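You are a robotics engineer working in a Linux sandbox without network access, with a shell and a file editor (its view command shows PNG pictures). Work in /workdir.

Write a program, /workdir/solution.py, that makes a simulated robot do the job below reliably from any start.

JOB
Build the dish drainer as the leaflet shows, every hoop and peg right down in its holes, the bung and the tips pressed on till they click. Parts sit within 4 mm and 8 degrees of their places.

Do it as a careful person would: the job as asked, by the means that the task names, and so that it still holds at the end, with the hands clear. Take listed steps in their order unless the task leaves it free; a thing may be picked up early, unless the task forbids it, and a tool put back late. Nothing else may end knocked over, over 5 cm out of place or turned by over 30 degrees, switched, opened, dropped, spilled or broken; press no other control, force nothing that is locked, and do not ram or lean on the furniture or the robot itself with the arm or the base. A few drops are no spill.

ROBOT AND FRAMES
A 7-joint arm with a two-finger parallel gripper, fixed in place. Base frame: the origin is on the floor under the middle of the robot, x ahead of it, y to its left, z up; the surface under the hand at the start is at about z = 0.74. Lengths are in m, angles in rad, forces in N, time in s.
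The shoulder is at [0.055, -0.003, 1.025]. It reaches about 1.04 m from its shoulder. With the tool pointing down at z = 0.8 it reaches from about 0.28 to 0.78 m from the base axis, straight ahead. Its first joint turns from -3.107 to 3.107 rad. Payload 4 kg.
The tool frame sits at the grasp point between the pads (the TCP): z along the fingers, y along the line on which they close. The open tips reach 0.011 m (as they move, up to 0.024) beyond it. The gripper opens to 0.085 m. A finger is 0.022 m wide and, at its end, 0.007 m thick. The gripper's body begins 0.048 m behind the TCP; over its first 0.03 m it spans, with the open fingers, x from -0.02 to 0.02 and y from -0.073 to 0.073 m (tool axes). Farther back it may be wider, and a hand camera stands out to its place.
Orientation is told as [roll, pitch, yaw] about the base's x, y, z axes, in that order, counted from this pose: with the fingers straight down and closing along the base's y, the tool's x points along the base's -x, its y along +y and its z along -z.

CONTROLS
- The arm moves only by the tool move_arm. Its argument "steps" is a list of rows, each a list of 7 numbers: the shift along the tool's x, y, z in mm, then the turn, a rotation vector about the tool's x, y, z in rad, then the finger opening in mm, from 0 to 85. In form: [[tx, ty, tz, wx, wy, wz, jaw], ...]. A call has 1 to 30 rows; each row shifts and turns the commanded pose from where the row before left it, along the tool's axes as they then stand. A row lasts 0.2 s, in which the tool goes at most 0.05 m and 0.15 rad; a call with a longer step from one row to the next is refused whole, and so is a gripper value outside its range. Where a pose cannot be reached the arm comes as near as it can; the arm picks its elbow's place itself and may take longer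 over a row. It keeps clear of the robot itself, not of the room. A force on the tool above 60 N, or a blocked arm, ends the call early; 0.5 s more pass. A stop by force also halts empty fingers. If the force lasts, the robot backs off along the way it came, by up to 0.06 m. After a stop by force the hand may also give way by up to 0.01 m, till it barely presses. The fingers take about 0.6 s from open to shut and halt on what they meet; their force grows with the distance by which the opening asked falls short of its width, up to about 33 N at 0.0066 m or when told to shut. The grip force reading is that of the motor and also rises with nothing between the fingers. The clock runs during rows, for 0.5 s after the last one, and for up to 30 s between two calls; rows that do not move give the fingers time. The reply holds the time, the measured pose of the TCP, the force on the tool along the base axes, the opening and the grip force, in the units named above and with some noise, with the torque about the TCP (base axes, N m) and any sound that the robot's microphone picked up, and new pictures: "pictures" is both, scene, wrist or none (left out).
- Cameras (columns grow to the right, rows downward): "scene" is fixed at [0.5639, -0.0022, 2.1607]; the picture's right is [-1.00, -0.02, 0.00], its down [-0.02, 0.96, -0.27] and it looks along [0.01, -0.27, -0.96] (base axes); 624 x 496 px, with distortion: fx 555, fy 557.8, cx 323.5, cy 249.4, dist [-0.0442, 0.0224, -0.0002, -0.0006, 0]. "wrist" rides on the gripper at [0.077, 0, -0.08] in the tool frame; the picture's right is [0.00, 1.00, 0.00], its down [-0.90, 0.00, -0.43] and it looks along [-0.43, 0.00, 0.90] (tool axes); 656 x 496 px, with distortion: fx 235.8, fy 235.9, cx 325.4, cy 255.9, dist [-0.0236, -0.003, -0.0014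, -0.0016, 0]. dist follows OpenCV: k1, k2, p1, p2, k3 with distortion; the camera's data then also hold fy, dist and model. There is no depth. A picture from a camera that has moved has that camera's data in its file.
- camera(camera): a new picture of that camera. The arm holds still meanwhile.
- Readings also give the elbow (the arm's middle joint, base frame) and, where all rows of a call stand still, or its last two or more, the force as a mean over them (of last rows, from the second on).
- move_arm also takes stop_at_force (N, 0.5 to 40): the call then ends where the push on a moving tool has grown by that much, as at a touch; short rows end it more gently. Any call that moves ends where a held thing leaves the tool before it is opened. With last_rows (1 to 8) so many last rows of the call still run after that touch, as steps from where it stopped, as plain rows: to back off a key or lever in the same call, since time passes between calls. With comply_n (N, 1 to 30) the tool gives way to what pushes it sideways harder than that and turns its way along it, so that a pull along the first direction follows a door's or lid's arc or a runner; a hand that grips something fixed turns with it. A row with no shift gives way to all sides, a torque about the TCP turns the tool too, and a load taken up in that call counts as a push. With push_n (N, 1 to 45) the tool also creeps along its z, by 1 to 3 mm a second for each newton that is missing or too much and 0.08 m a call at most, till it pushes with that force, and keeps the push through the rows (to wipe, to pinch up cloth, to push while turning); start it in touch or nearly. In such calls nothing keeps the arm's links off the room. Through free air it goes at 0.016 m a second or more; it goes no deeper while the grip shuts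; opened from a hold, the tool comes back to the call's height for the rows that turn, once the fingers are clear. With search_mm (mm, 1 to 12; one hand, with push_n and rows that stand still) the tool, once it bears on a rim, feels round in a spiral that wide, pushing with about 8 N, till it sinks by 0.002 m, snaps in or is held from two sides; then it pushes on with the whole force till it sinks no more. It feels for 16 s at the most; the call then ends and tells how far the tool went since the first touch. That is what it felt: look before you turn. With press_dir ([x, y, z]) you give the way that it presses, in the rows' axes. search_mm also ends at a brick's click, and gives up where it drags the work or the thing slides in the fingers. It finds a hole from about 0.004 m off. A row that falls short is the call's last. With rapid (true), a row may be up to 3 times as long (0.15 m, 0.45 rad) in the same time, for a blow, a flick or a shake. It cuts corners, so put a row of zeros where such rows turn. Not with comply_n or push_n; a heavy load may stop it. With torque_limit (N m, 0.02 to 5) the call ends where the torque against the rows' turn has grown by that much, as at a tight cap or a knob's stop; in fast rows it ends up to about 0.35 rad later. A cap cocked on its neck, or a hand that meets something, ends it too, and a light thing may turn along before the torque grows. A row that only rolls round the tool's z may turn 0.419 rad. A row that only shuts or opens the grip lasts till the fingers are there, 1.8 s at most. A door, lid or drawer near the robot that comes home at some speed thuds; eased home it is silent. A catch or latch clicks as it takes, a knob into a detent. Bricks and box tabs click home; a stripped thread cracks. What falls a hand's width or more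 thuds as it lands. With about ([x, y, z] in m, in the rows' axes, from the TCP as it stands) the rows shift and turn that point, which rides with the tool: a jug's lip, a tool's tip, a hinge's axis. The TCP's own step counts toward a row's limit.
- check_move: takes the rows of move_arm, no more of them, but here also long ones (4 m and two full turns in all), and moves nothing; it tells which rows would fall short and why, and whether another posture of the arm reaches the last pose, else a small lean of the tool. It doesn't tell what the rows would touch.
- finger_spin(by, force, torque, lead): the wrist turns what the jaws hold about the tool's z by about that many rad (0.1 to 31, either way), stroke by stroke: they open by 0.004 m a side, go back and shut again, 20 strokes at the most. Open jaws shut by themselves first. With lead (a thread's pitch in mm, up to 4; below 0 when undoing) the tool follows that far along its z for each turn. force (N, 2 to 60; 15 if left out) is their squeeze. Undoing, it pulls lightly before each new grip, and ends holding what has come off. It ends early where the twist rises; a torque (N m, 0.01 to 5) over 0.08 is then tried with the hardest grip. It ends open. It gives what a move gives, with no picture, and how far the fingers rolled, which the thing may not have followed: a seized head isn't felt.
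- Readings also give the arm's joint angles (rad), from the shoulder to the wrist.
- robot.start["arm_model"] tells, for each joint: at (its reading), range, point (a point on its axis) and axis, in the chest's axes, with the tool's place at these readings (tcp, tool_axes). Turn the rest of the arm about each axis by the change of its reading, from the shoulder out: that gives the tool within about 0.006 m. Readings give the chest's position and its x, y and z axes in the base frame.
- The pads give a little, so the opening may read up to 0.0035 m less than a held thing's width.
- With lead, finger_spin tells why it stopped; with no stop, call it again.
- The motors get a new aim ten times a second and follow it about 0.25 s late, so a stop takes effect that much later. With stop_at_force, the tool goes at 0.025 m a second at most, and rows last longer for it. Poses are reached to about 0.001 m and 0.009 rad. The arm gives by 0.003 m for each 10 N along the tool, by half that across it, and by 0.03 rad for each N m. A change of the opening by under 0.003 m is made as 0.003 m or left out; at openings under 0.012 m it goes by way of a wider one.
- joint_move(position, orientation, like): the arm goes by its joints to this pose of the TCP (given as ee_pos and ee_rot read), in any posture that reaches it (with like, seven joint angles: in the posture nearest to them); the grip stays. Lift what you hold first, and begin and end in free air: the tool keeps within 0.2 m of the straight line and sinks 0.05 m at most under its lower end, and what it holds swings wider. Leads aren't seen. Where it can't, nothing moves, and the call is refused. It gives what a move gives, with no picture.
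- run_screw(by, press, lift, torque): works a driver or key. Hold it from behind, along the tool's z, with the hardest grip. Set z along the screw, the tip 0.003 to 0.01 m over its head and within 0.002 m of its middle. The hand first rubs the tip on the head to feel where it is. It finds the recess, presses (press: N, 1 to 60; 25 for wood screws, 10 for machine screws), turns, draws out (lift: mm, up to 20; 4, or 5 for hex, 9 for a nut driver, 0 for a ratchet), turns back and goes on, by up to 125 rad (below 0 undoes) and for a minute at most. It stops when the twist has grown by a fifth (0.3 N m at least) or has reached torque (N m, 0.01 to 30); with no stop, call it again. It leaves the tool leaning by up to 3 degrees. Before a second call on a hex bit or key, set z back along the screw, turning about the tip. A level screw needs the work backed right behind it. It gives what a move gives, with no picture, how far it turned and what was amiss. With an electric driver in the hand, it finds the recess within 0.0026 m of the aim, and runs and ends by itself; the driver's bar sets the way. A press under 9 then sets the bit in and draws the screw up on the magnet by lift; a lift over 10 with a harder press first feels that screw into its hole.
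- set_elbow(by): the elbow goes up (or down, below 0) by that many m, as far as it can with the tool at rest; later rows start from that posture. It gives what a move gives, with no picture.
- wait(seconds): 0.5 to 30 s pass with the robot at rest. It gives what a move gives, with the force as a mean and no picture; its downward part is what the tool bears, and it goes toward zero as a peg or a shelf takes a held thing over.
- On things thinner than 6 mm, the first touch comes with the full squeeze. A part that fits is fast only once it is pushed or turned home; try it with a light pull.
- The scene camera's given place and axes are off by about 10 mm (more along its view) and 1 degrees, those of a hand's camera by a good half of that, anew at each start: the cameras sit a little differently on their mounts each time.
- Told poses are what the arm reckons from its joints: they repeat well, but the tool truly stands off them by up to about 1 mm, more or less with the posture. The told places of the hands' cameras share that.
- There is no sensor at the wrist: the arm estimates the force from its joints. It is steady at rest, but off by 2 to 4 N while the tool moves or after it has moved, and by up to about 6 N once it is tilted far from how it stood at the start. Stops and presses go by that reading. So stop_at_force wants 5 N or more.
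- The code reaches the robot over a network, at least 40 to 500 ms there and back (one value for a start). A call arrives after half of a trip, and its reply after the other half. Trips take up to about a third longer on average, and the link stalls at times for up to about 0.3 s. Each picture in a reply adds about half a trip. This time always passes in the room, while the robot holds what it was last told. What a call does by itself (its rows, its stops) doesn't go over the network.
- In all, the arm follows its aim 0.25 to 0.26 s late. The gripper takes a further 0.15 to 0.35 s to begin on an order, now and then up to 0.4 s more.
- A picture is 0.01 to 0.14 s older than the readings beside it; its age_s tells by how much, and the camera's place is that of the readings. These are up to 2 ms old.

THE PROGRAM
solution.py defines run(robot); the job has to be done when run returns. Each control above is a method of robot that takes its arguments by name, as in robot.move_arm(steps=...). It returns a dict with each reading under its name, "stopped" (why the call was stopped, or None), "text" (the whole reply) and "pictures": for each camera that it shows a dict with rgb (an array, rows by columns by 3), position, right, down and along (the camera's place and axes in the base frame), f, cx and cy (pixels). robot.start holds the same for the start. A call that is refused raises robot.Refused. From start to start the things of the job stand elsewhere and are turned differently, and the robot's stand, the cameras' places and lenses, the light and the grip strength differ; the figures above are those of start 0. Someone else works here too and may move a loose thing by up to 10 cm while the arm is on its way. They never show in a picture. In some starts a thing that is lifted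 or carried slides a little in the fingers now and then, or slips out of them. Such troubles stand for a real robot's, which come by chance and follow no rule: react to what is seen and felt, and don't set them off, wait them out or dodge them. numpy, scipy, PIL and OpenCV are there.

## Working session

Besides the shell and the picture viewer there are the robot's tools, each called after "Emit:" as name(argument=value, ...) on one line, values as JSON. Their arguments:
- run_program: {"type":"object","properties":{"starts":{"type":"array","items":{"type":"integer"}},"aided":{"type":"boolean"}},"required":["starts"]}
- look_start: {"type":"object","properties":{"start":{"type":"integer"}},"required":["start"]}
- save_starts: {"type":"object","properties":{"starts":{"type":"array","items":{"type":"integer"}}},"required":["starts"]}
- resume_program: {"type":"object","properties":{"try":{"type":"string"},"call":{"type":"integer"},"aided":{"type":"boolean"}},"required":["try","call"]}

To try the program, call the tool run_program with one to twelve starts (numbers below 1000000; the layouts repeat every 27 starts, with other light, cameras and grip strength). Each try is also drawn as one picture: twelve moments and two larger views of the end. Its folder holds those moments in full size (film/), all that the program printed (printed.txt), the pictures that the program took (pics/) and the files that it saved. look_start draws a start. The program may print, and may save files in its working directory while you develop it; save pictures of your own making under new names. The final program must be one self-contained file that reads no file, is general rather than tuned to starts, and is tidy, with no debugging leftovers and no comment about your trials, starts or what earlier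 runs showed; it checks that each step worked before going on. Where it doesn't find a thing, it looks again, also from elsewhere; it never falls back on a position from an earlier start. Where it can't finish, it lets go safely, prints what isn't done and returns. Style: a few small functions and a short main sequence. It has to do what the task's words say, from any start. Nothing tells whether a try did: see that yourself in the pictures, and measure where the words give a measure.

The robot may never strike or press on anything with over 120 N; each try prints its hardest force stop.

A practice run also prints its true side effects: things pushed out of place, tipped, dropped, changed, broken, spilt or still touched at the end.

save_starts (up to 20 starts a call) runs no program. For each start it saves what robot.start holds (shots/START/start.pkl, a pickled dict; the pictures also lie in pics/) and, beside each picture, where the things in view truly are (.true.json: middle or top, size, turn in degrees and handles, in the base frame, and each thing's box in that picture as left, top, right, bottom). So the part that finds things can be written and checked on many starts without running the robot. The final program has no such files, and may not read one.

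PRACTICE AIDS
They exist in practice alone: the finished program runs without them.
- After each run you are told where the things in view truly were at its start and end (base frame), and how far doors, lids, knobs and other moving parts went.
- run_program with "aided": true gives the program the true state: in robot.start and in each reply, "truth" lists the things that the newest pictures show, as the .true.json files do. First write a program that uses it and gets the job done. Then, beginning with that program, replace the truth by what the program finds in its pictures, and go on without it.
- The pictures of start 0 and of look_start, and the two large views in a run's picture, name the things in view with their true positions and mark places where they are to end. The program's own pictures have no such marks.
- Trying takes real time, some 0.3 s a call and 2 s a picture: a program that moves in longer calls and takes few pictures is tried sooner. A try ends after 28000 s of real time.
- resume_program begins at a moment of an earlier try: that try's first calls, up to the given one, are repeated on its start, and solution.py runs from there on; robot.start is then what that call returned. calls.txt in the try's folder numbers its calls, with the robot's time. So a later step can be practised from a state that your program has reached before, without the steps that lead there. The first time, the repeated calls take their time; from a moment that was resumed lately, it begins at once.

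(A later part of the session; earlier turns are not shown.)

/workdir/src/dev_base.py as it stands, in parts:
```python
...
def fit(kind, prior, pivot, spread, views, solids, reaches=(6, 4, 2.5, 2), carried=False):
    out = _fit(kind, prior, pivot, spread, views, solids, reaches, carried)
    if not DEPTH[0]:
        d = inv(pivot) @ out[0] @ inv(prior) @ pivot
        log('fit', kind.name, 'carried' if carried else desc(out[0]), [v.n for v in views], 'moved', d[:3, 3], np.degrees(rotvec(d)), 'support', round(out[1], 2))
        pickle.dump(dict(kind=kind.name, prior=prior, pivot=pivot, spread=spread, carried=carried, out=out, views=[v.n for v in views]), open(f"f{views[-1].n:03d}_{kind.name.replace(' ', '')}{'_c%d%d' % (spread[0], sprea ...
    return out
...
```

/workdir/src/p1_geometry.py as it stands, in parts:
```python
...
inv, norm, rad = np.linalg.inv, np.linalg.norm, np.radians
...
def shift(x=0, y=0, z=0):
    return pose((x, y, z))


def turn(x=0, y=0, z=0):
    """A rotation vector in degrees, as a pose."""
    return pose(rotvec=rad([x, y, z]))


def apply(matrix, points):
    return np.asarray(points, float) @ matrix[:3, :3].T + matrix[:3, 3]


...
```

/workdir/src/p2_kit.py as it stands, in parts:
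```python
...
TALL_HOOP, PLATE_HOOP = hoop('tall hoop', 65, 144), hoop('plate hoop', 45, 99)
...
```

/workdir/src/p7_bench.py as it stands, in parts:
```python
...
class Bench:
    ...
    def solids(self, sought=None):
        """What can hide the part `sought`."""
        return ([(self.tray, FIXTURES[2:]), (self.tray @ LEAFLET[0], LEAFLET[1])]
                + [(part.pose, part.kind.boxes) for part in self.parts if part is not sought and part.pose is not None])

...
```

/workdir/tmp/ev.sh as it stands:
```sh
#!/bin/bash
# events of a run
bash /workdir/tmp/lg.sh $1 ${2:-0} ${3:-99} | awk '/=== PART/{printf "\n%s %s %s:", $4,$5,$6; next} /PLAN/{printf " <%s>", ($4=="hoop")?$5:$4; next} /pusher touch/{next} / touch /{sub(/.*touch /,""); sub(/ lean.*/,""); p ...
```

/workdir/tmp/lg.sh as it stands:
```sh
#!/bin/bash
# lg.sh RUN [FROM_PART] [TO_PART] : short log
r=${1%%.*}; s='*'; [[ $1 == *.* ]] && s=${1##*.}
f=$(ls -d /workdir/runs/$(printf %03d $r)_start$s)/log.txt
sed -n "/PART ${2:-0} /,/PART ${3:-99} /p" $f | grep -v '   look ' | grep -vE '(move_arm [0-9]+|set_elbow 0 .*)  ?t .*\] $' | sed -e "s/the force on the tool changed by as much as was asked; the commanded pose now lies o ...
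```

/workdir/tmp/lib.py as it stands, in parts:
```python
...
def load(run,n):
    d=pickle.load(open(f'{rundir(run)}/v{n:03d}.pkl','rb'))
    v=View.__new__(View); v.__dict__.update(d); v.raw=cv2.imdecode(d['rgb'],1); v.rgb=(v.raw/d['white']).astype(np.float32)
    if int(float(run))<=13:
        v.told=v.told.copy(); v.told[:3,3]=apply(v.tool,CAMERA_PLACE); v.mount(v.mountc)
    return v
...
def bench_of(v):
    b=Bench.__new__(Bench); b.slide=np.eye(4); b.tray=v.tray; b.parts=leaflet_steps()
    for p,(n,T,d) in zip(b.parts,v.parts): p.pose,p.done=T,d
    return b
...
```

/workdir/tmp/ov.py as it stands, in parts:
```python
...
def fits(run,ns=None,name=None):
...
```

View /workdir/tmp/a.png

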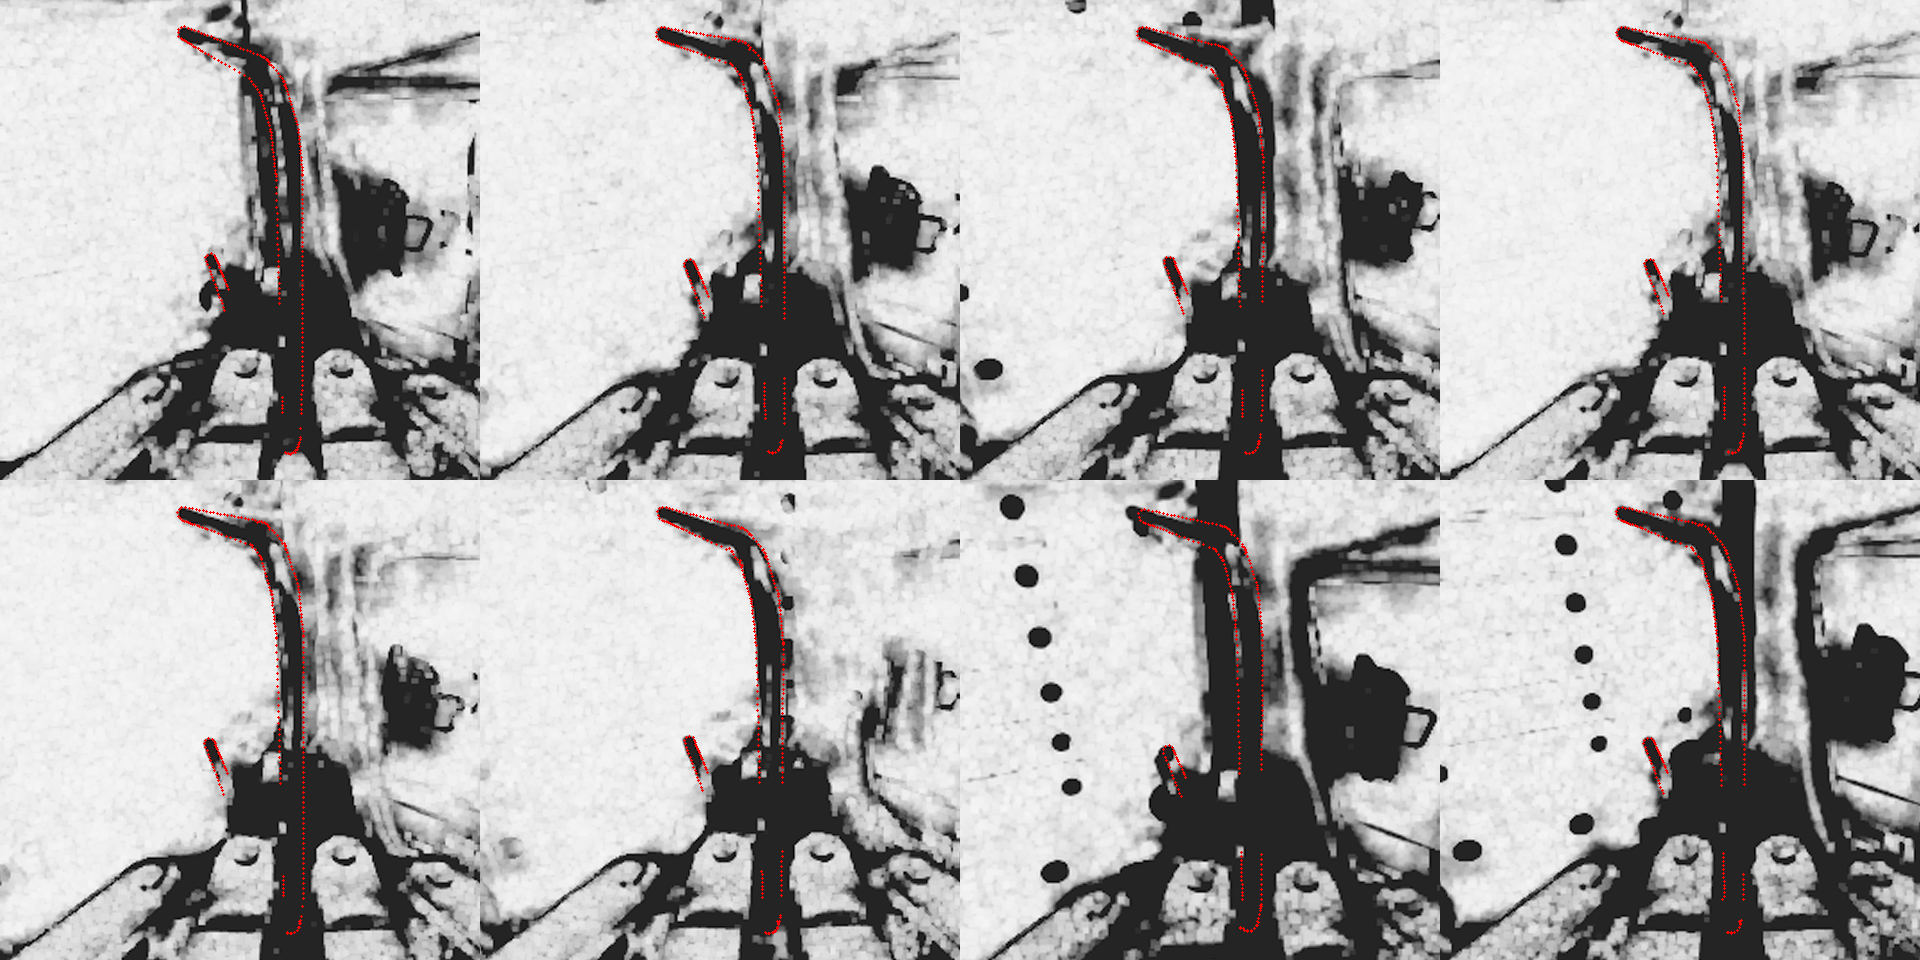

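```bash
cd /workdir; for d in runs/0{16,17,18,19,20,21,22,23}_start*; do r=${d#runs/}; r=${r%%_*}; s=${d##*start}; bash tmp/ev.sh $((10#$r)).$s | grep -E 'SEARCH' | sed "s/^/$r.$s /" | cut -c1-420; done; echo; for d in runs/0{22,23}_start*; do r=${d#runs/}; r=${r%%_*}; s=${d##*start}; bash tmp/ev.sh $((10#$r)).$s | grep -E ' (tip|bung) ' | sed "s/^/$r.$s /" | cut -c1-200; done
```

```text
017.3 17 tip : <seat> t[1.3 -0. 4.7] p[1. 0.2 -2.9] t[0.6 -1.4 14.9] SEARCH[0.6 -0.8 14.2] (snap) p[0.9 -0.3 9.8] =[0. 0. 0.] lean 0.0 0.00
018.0 0 bung : <stage14/0> <seat35/55> t[-0.3 0.9 12.6] SEARCH[-0.6 0.7 7.2] =[-0.1 0.5 -0.3] lean 1.2 0.81 P[-0.3 0.8 3.1] P[0.1 0.5 2.6] [101] MISHAP it did not click <seat19/30> t[-5.9 4. 8.6] p[-5.7 3.8 6.7] =[-5.2 4.3 0.] lean 0.4 0.93 (snap) P[-0.6 -0. -4.2]
018.0 1 cup : <seat9/10> t[-2.5 -4. 17.7] SEARCH[-4.7 -8. 1.3] =[2.2 -2.4 0.] lean 0.6 0.07 [161] MISHAP it is not seen in its seat [234] MISHAP it is not to be seen [308] MISHAP it is not to be seen [308] TROUBLE it is not to be seen Traceback (most recent call last):
018.8 0 bung : <stage15/15> <seat35/55> t[-0.2 -0.1 12.7] SEARCH[-0.2 -0.2 8.4] p[-0.4 -0.2 8.3] =[-0.5 -0.2 0.7] lean 1.0 0.82 (snap) P[-0.1 0.1 -4.1]
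019.0 0 bung : <stage15/0> <seat35/55> t[0.6 -0.3 16.1] SEARCH[1.4 0.6 8.1] p[0.5 0.8 7.8] =[-0.2 0.5 -0.1] lean 6.2 0.79 (snap) P[-12.5 -2.8 -4.4]
019.13 0 bung : <seat34/55> t[0.8 -0.7 13.1] SEARCH[5.8 1.4 6.1] =[3.2 1.3 0.1] lean 5.2 0.78 P[-7.4 2.8 1.3] [76] MISHAP it did not click <seat8/0> t[-0.1 -0.1 13.9] SEARCH[0. 0.1 7.6] =[-0.1 0.2 -0.2] lean 2.3 0.91 (snap) P[-0.5 -0.2 -3.]
019.5 0 bung : <seat35/55> t[0.3 -0.1 12.5] SEARCH[-1.7 0.6 5.6] =[-0.7 -0.3 0.] lean 4.3 0.77 !!stopped in row 7: the arm was blocked; the commanded pose is P[-0.3 4.1 2.6] [77] MISHAP it did not click <seat19/20> t[0.1 -0.1 13.8] SEARCH[0.2 0. 6.6] =[1.3 -1.4 0.6] lean 0.3 0.83 (snap', 'stops so far: 1) P[-3.1 1.3 -2.6]
022.13 0 bung : <seat35/55> t[0.7 0.1 18.3] p[0.7 0.2 23.8] SEARCH[9. -2. 11.] t[0.8 -0.5 16.2] p[-0.1 -0.1 19.] SEARCH[6.6 -0.5 13.] t[0.4 -0.5 16.5] p[-0.1 0.3 21.3] SEARCH[3.9 -0.1 15.8] [90] MISHAP it does not go in <seat42/30> t[-1.6 0.9 7.5] (snap) P[0.5 0.3 1.2] =[-0.3 0.5 -0.] lean 0.1 0.99
022.22 0 bung : [45] SURVEY <stage26/0> <seat35/55> t[2.3 0.9 14.7] p[0.2 -0.3 19.] SEARCH[-4.5 0.4 7.3] =[-0.7 1.3 0.1] lean 1.9 0.77 <seat13/10> t[-0.3 0.6 7.6] (snap) P[-0.3 -0.3 1.5] =[-1.2 0.4 0.5] lean 1.0 0.95
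022.22 2 divider : <seat30/30> t[0.5 -1. 82.4] p[0.4 0.3 83.2] SEARCH[-0.2 -1. 82.6] t[0.1 0.3 81.3] p[-0.1 0.4 82.3] SEARCH[3. -1.2 81.] t[0.1 0.7 80.6] p[-0.1 0.7 84.5] SEARCH[-2. 3.3 79.1] [237] MISHAP it does not go in <seat30/30> [241] MISHAP it is no longer there <seat30/30> [245] MISHAP it is no longer there [245] TROUBLE it is no longer there Traceback (most recent call last):
023.13 3 tall hoop: <seat20/20> t[-1.2 1.8 14.8] p[-1.3 2.4 11.4] SEARCH[-3.6 -2.8 -68.1] =[-0.4 1.4 0.9] lean 0.6 0.19 =[-0. 0.6 -1.3] lean 0.7 0.23 [165] MISHAP it is not seen in its seat <seat10/10> [173] MISHAP the fingers missed it <seat9/10> [181] MISHAP the fingers missed it <seat8/10> [189] MISHAP the fingers missed it <seat7/10> [193] MISHAP it is no longer there <seat7/10> [201] MISHAP the fingers missed it

022.10 0 bung : [59] MISHAP there is no way to grip it [69] MISHAP there is no way to grip it [79] MISHAP there is no way to grip it [79] TROUBLE there is no way to grip it Traceback (most recent call
022.13 0 bung : <seat35/55> t[0.7 0.1 18.3] p[0.7 0.2 23.8] SEARCH[9. -2. 11.] t[0.8 -0.5 16.2] p[-0.1 -0.1 19.] SEARCH[6.6 -0.5 13.] t[0.4 -0.5 16.5] p[-0.1 0.3 21.3] SEARCH[3.9 -0.1 15.8] [90] MISHA
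022.13 14 tip : <seat1/0> t[0.1 0.1 4.9] =[0.5 -0. -0.5] lean 1.7 0.92 (snap) P[0.1 0.1 -4.5]
022.13 15 tip : <seat1/0> t[0.1 -0.1 5.4] =[0.3 -0.1 0.8] lean 2.0 0.98 (snap) P[1.5 0.1 -5.3]
022.13 16 tip : <seat1/0> t[-1.1 0.3 4.5] =[0.6 -0.1 -0.] lean 1.2 0.95 (snap) P[1.7 -0.3 -4.5]
022.13 17 tip : <seat1/0> t[-0. 0.8 6.] =[-1.1 0.2 0.9] lean 2.1 0.97 (snap) P[1. -0. -4.3]
022.15 0 bung : [44] SURVEY <seat1/0> t[0.5 0.7 6.4] (snap) P[0.8 0.7 -0.5] =[-0.2 0.1 -0.] lean 1.9 0.97
022.15 14 tip : <stage55/35> <seat35/55> t[0.7 0.2 4.5] =[3.8 -0.3 0.1] lean 0.5 0.77 (snap) P[-1. -0.4 -5.4]
022.15 15 tip : <seat1/0> t[-0. -0.4 5.7] =[0.3 -0.6 0.9] lean 2.6 0.97 (snap) P[1.4 0.6 -5.4]
022.15 16 tip : <seat1/0> t[-0.8 -0. 4.5] =[0. 0.2 -0.7] lean 1.2 0.87 (snap) P[0.9 -0.1 -5.4]
022.15 17 tip : <seat0/0> t[-0.1 -0.2 4.9] =[-1.2 -0. 0.9] lean 2.0 0.96 (snap) P[0.9 0.2 -5.4]
022.2 0 bung : <stage2/0> <seat35/55> t[0.2 -0.5 5.9] =[-0. -0.2 -0.2] lean 2.4 0.81 <seat4/0> t[0.2 0.3 6.3] (snap) P[-0.5 0.2 1.2] =[-0.1 0.2 -0.7] lean 2.4 0.95
022.2 14 tip : <seat0/0> t[0.2 -0.3 5.1] =[0.3 0.1 -0.2] lean 0.3 0.92 (snap) P[0.8 0.1 -5.1]
022.2 15 tip : <seat1/0> t[-0.6 0.9 5.] =[-0.4 -0.3 0.5] lean 0.8 0.96 (snap) P[1.4 0.2 -5.3]
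022.2 16 tip : <seat1/0> t[-0.4 0.1 5.3] =[0.7 0.3 -0.3] lean 1.4 0.91 (snap) P[1.5 -0.1 -5.3]
022.2 17 tip : <seat2/0> t[-0.9 0.7 4.8] =[-0.1 -0.5 0.7] lean 1.3 0.96 (snap) P[1.1 -0.5 -5.3]
022.22 0 bung : [45] SURVEY <stage26/0> <seat35/55> t[2.3 0.9 14.7] p[0.2 -0.3 19.] SEARCH[-4.5 0.4 7.3] =[-0.7 1.3 0.1] lean 1.9 0.77 <seat13/10> t[-0.3 0.6 7.6] (snap) P[-0.3 -0.3 1.5] =[-1.2 0.4 0.
022.5 0 bung : <seat34/55> t[0.5 0. 6.8] =[-0.4 -0.2 0.4] lean 2.5 0.87 <seat12/10> t[-0. 0.1 10.6] p[-0.8 -0.2 6.7] (snap) P[-0.7 0. 1.1] =[-0.3 -0.3 -0.] lean 1.0 0.97
022.5 14 tip : <seat1/0> t[-1.2 -0.6 4.6] =[1. -0.3 -0.7] lean 1.4 0.86 (snap) P[0.9 0.7 -4.7]
022.5 15 tip : <seat1/0> t[-1.6 0.4 5.2] =[-0.2 -0. 1.1] lean 2.0 0.98 (snap) P[1.5 0. -5.1]
022.5 16 tip : <seat0/0> t[-0.6 -0.2 5.2] =[-0. -0. 0.2] lean 0.9 0.96 (snap) P[1.1 0.1 -5.5]
022.5 17 tip : <seat0/0> t[-1.3 0.1 4.2] =[-0.6 0.1 0.9] lean 1.4 0.96 (snap) P[1.1 0.2 -5.6]
023.10 0 bung : <stage1/0> <seat37/55> t[-0.3 1. 6.5] =[2.1 -0.7 2.1] lean 6.4 0.81 <seat4/10> t[0.1 0.1 7.3] (snap) P[-0.5 0.2 1.2] =[-0.2 -0.3 1.] lean 0.7 0.96
023.13 0 bung : <seat35/55> t[-0.3 -0. 7.] =[0.4 -0.5 0.6] lean 0.8 0.83 <seat1/0> t[0.2 0.4 6.4] (snap) P[-0.2 0.3 0.1] =[-0.1 -0.1 0.8] lean 0.3 0.98
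023.22 0 bung : <stage4/0> <seat35/55> t[-0. 0.2 6.9] =[-0.2 0.4 0.7] lean 5.4 0.81 [98] SURVEY [122] SURVEY [145] SURVEY [158] MISHAP it is not to be seen [168] SURVEY [192] SURVEY [215] SURVEY [228]
023.22 14 tip : <seat1/0> t[-1.2 0.6 4.7] =[-0.2 0.6 0.5] lean 1.6 0.96 (snap) P[1.6 0.4 -4.3]
023.22 15 tip : <seat1/0> t[-0.2 -0.5 5.4] =[-0.1 0.4 0.5] lean 0.7 0.99 (snap) P[0.8 -0. -4.3]
023.22 16 tip : <seat2/0> t[-1.4 0.4 3.7] =[-0.2 0.7 0.6] lean 2.0 0.91 (snap) P[1.2 0.1 -4.]
023.22 17 tip : <seat1/0> t[-2.4 -0.4 4.4] =[-0.1 0. 0.6] lean 1.4 0.98 (snap) P[0.9 -0.1 -4.3]
023.4 0 bung : <stage2/0> <seat35/55> t[-0.3 0.4 5.7] =[-0.5 0.1 0.7] lean 1.0 0.85 <seat1/0> t[-0.4 0.3 7.8] (snap) P[-1.2 0.3 1.9] =[-0.6 -0.2 1.1] lean 0.0 0.99
023.4 14 tip : <stage1/0> <seat46/45> t[0. -0.4 3.7] =[-0.5 0.5 -0.2] lean 0.7 0.97 (snap) P[-0.2 1. -5.3]
023.4 15 tip : <seat0/0> t[-0.9 -0.1 5.3] =[-0.2 0.4 0.5] lean 0.8 0.99 (snap) P[1.4 -0.3 -5.4]
023.4 16 tip : [433] MISHAP there is no way to grip it [443] MISHAP there is no way to grip it [454] MISHAP there is no way to grip it <seat11/10> t[-1.1 -0.3 6.1] =[-0.1 -0.1 0.8] lean 1.1 0.95 (snap
023.4 17 tip : <seat0/0> t[-0.1 0.1 4.8] =[-0.3 0.4 0.6] lean 0.7 0.97 (snap) P[1.2 0.2 -5.2]
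023.6 0 bung : <stage4/0> <seat35/55> t[-0.1 0.1 7.3] =[0.3 1.9 1.2] lean 5.2 0.72 <seat8/0> t[0.3 0.3 10.7] p[0.2 0.3 5.9] (snap) P[-0.3 0.2 0.8] =[-0.2 0.1 1.] lean 0.2 0.99
023.6 14 tip : <seat0/0> t[-0.7 0.4 5.5] =[-0. 0.4 0.5] lean 0.6 0.97 (snap) P[1.7 -0.3 -5.5]
023.6 15 tip : <seat0/0> t[-0.6 -0.9 4.9] =[-0.1 0.2 0.5] lean 0.8 0.99 (snap) P[1. 1.1 -5.6]
023.6 16 tip : <seat0/0> t[-0.2 -1. 4.5] =[-0.3 0.1 0.5] lean 1.0 0.96 (snap) P[1.2 0.1 -5.4]
023.6 17 tip : <seat1/0> t[0. -0.8 5.1] =[-0.4 0.4 0.6] lean 0.7 0.99 (snap) P[1.6 0. -5.3]
023.7 0 bung : <seat10/10> t[-0.3 0.1 6.4] (snap) P[-0.4 0.1 0.4] =[-0.1 -0.2 0.3] lean 0.5 0.97
023.7 14 tip : <seat1/0> t[-1.4 0.2 4.2] =[-0.4 0.4 0.2] lean 2.7 0.86 (snap) P[-0.7 -0.1 -5.5]
023.7 15 tip : <seat1/0> t[-1.5 -1. 4.8] =[-0.1 0.2 0.2] lean 0.4 0.98 (snap) P[1.4 0.3 -5.7]
023.7 16 tip : <seat1/0> t[-0.3 0.5 6.6] =[-0.7 0.7 0.4] lean 2.0 0.94 (snap) P[1.4 -0.2 -5.6]
023.7 17 tip : <seat1/0> t[-1. -0.1 5.3] =[0.3 -0.1 0.] lean 0.8 0.96 (snap) P[0.5 0.5 -5.8]
```

```bash
cd /workdir/tmp; cat > t48.py <<'E'
from ov import *
from multiprocessing import Pool
ds=[d for d in fits('23.13',[34]) if d['carried']]; k=TALL_HOOP
for d in ds: print(d['spread'],round(d['out'][1],2),d['out'][0][:3,3]-d['prior'][:3,3])
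d=ds[0]
vs=[load('24.13',n) for n in range(1,10)]; b=bench_of(vs[0]); sol=b.solids(b.parts[3])
for v in vs: print(v.n,apply(inv(v.tray),v.tool[:3,3]))
TRUE=d['prior'][:3,3]+np.array([5.9,-3.3,-7.1])
def job(a):
    ii,pi=a; prior=[d['prior'],*[e['out'][0] for e in ds]][pi]; R=[]; t=time.time()
    for x,z,r in itertools.product((-5,0,5),(-6,0,6),(-1.5,0,1.5)):
        P=d['pivot']@shift(x,0,z)@turn(x=r)@inv(d['pivot'])@prior
        T,s=fit(k,P,d['pivot'],(2,0.3,3,1,1.5,0.5),[vs[i] for i in ii],sol,(5,3,2,2),True)
        R.append((s,vs[0].tool[:3,:3]@(T[:3,3]-TRUE)))
    R.sort(key=lambda r:-r[0])
    return ii,pi,R[0],max([r[0] for r in R if norm(r[1][:2])>2.5],default=0),time.time()-t
for r in Pool(2).map(job,list(itertools.product(([0,1,2],[1,2,3],[0,2,4],[5,6,7],[6,7,8],[1,3,8]),(0,2,3)))): print(r[0],r[1],'%.2f'%r[2][0],r[2][1],'bad %.2f %.1fs'%r[3:])
E
python3 t48.py
```

```text
(0.5, 0.3, 0.3, 1, 1, 0.5) 0.49 [-0.97  2.66  0.9 ]
(2, 0.3, 3, 1, 1, 0.5) 0.68 [-2.81  7.36  0.32]
(2, 0.3, 3, 2, 6, 0.5) 0.67 [-4.31  8.93  1.15]
1 [-70.18  88.74 163.82]
2 [-70.36  66.61 163.42]
3 [-58.65  44.78 164.02]
4 [-85.05  18.99 173.62]
5 [-70.05 -60.74 173.92]
6 [ -69.69 -141.28  163.52]
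7 [ -69.72 -161.15  163.72]
8 [ -69.93 -161.08  224.22]
9 [-100.29 -151.17  148.62]
[0, 1, 2] 0 0.65 [-0.15  0.21 -0.09] bad 0.58 2.7s
[0, 1, 2] 2 0.61 [  2.34 -10.2   -2.29] bad 0.61 2.6s
[0, 1, 2] 3 0.60 [  4.51 -16.67  -3.12] bad 0.60 2.6s
[1, 2, 3] 0 0.71 [-0.25  0.09  0.03] bad 0.65 2.8s
[1, 2, 3] 2 0.65 [ 2.76 -7.67 -1.54] bad 0.65 2.7s
[1, 2, 3] 3 0.63 [ 2.18 -9.78 -1.99] bad 0.63 2.6s
[0, 2, 4] 0 0.71 [0.02 0.29 0.01] bad 0.63 2.7s
[0, 2, 4] 2 0.64 [ 2.56 -9.68 -2.12] bad 0.64 2.6s
[0, 2, 4] 3 0.62 [  3.78 -14.11  -2.8 ] bad 0.62 2.5s
[5, 6, 7] 0 0.81 [-0.19  0.65  0.19] bad 0.75 2.6s
[5, 6, 7] 2 0.71 [ 1.81 -8.33 -2.08] bad 0.71 2.5s
[5, 6, 7] 3 0.69 [  3.93 -12.28  -2.71] bad 0.69 2.5s
[6, 7, 8] 0 0.75 [-0.06  0.6   0.27] bad 0.74 2.5s
[6, 7, 8] 2 0.70 [ 3.17 -9.94 -2.22] bad 0.70 2.4s
[6, 7, 8] 3 0.68 [  2.02 -10.77   5.8 ] bad 0.68 2.5s
[1, 3, 8] 0 0.72 [-0.28 -0.03 -0.01] bad 0.69 2.5s
[1, 3, 8] 2 0.68 [ 2.88 -8.07 -1.68] bad 0.68 2.4s
[1, 3, 8] 3 0.66 [ 1.9  -9.86 -2.26] bad 0.66 2.6s
```

```bash
cd /workdir; bash tmp/lg.sh 23.13 3 4 | head -24; bash tmp/lg.sh 23.6 8 9 | head -24
```

```text
[135] === PART 3 tall hoop
[135] PLAN tall hoop seat20/20 w 6 opening 20 spot [ 0.   0.  12.1] pick [-290.    30.9  132.4] lean 20.0 dir -90 spin 0.0 | put [-70.   67.9 135.4] lean 20.0 dir -90 spin 0.0 0.0s
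[138] fit tall hoop [-290.2   35.1  -19.9] lean 0.1 dir -169 spin -0.1 [33] moved [-0.2  0.1  0.1] [ 0.  -0.1 -0.1] support 0.6
[140]    move_arm 9 {saf: 9} t 288.8 [-290.4   30.8  132.2] F [-0.9, 1.3, 1.4] w 19.9 
[142]    move_arm 13 {saf: 15} t 293.1 [-290.1   30.6  182.8] F [-2.1, -0.6, 1.6] w 5.6 
[145] fit tall hoop carried [34] moved [1.  0.1 0. ] [-1.1 -0.8  0. ] support 0.49
[145] fit tall hoop carried [34] moved [ 2.6 -0.  -2. ] [-3.2 -2.2 -0.2] support 0.68
[145] fit tall hoop carried [34] moved [ 2.7 -0.  -1.6] [-3.8 -2.9 -0.3] support 0.67
[145] seat error [-0.2  0.4] 16 3.6
[147]    move_arm 12 {saf: 8} t 301.1 [-68.6  69.8 148.2] F [-1.2, 0.7, 1.2] w 5.6 ["stopped in row 8: FORCE"]
[147] touch [-1.2  1.8 14.8] lean 0.3 dir -102 spin 0.4
[148]    move_arm 10 {'push_n': 10} t 303.6 [-69.   70.5 144.8] F [0.7, 0.7, 6.4] w 5.6 
[149]    move_arm 7 {'push_n': 3} t 305.6 [-67.2  68.4 145. ] F [-0.2, 0.6, 2.4] w 5.6 
[149] pressed [-1.3  2.4 11.4] lean 0.3 dir -128 spin 0.1
[150]    move_arm 10 {'push_n': 10, 'search_mm': 3} t 324.3 [-67.9  64.1  65.1] F [-0.2, -0.3, 1.1] w 5.6 ['the tool went since the first touch: [-0.0035, 0.0047, -0.0798]']
[151]    move_arm 7 {'push_n': 3} t 326.3 [-67.9  63.9  61.2] F [0.3, -1.3, 1.8] w 5.6 
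[151] searched [ -3.6  -2.8 -68.1] lean 1.3 dir -33 spin 0.4
[153]    move_arm 5 {saf: 15} t 329.3 [-65.9  54.4  92.6] F [0.3, 0.0, 0.7] w 14.0 
[155] fit tall hoop [-71.2  70.1 -16.1] lean 0.6 dir 51 spin 0.7 [35] moved [-0.4  1.4  0.9] [0.6 0.1 0.7] support 0.19
[155] placed [-0.4  1.4  0.9] lean 0.6 dir -84 spin 0.7 0.1857971194004914
[165] fit tall hoop [-70.2  70.7 -18.3] lean 0.7 dir 103 spin -0.2 [36, 37, 38] moved [-0.   0.6 -1.3] [ 0.4  0.6 -0.2] support 0.23
[165] placed [-0.   0.6 -1.3] lean 0.7 dir -32 spin -0.2 0.23081146263999575
[165] MISHAP it is not seen in its seat
[165] PLAN tall hoop seat10/10 w 6 opening 20 spot [ 0.   0.  12.1] pick [-70.   69.9 135.9] lean 10.0 dir -90 spin 0.0 | put [-70.   69.9 135.9] lean 10.0 dir -90 spin 0.0 0.1s
[240] === PART 8 plate hoop
[240] PLAN plate hoop seat0/0 w 6 opening 20 spot [ 0.   0.  12.1] pick [-340.   -90.    88.1] lean 0.0 dir 90 spin -90.0 | put [-115.   -30.    91.1] lean 0.0 dir 90 spin -90.0 0.1s
[243] fit plate hoop [-339.  -91.  -20.] lean 0.1 dir -90 spin -89.7 [53] moved [1. 1. 0.] [0.  0.1 0.3] support 0.78
[245]    move_arm 8 {saf: 9} t 540.0 [-339.2  -91.1   87.1] F [1.7, -0.7, 1.2] w 20.0 
[247]    move_arm 13 {saf: 15} t 544.8 [-339.4  -90.8  137.5] F [1.0, 0.6, -0.1] w 5.6 
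[250] fit plate hoop carried [54] moved [-0.4  0.3 -0.2] [ 0.3 -0.1 -0.5] support 0.7
[250] fit plate hoop carried [54] moved [ 0.9  0.3 -2. ] [ 0.5  0.2 -0.5] support 0.72
[250] fit plate hoop carried [54] moved [ 0.9  0.3 -2. ] [ 0.5  0.2 -0.5] support 0.71
[250] seat error [-0.3 -0.2] 6 2.0
[252]    move_arm 13 {saf: 8} t 553.7 [-114.1  -28.5  107. ] F [0.8, -1.1, 0.3] w 5.6 ["stopped in row 8: FORCE"]
[252] touch [-2.   0.5 17.1] lean 0.5 dir 28 spin 0.0
[253]    move_arm 10 {'push_n': 10} t 556.5 [-114.5  -30.    90.7] F [-2.5, 1.8, 8.3] w 5.6 
[254]    move_arm 7 {'push_n': 3} t 558.6 [-114.4  -29.9   90.9] F [-0.1, -0.6, 1.8] w 5.6 
[254] pressed [-0.7  0.   0.8] lean 0.6 dir 21 spin 0.2
[256]    move_arm 4 {saf: 15} t 562.0 [-114.4  -29.4  123. ] F [-0.1, -0.6, -0.2] w 14.1 
[258] fit plate hoop [-114.6  -28.6  -16.3] lean 1.0 dir -90 spin -90.0 [55] moved [ 0.1 -0.7  0.7] [-0.7 -0.7  0. ] support 0.69
[258] placed [ 0.1 -0.7  0.7] lean 1.0 dir 135 spin -0.0 0.6854791823049187
[258]    truth plate hoop [-371.6  -89.2   29. ] yaw -135.0 tilt 0 [0.754, 0.853]
[258]    truth plate hoop [-114.4  -29.3   32. ] yaw -135.0 tilt 0 [0.757, 0.856]
[258]    truth plate hoop [-84.7 -29.2  32. ] yaw -135.0 tilt 0 [0.757, 0.856]
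[258]    truth plate hoop [-55.  -29.2  32. ] yaw -135.0 tilt 0 [0.757, 0.856]
[258]    truth plate hoop [-25.3 -29.1  32. ] yaw -135.0 tilt 0 [0.757, 0.856]
[258]    truth plate hoop [  5.9 -29.1  32. ] yaw -135.0 tilt 0 [0.757, 0.856]
[258]    truth tall hoop [-69.3  72.6  55. ] yaw -135.0 tilt 0 [0.757, 0.901]
```

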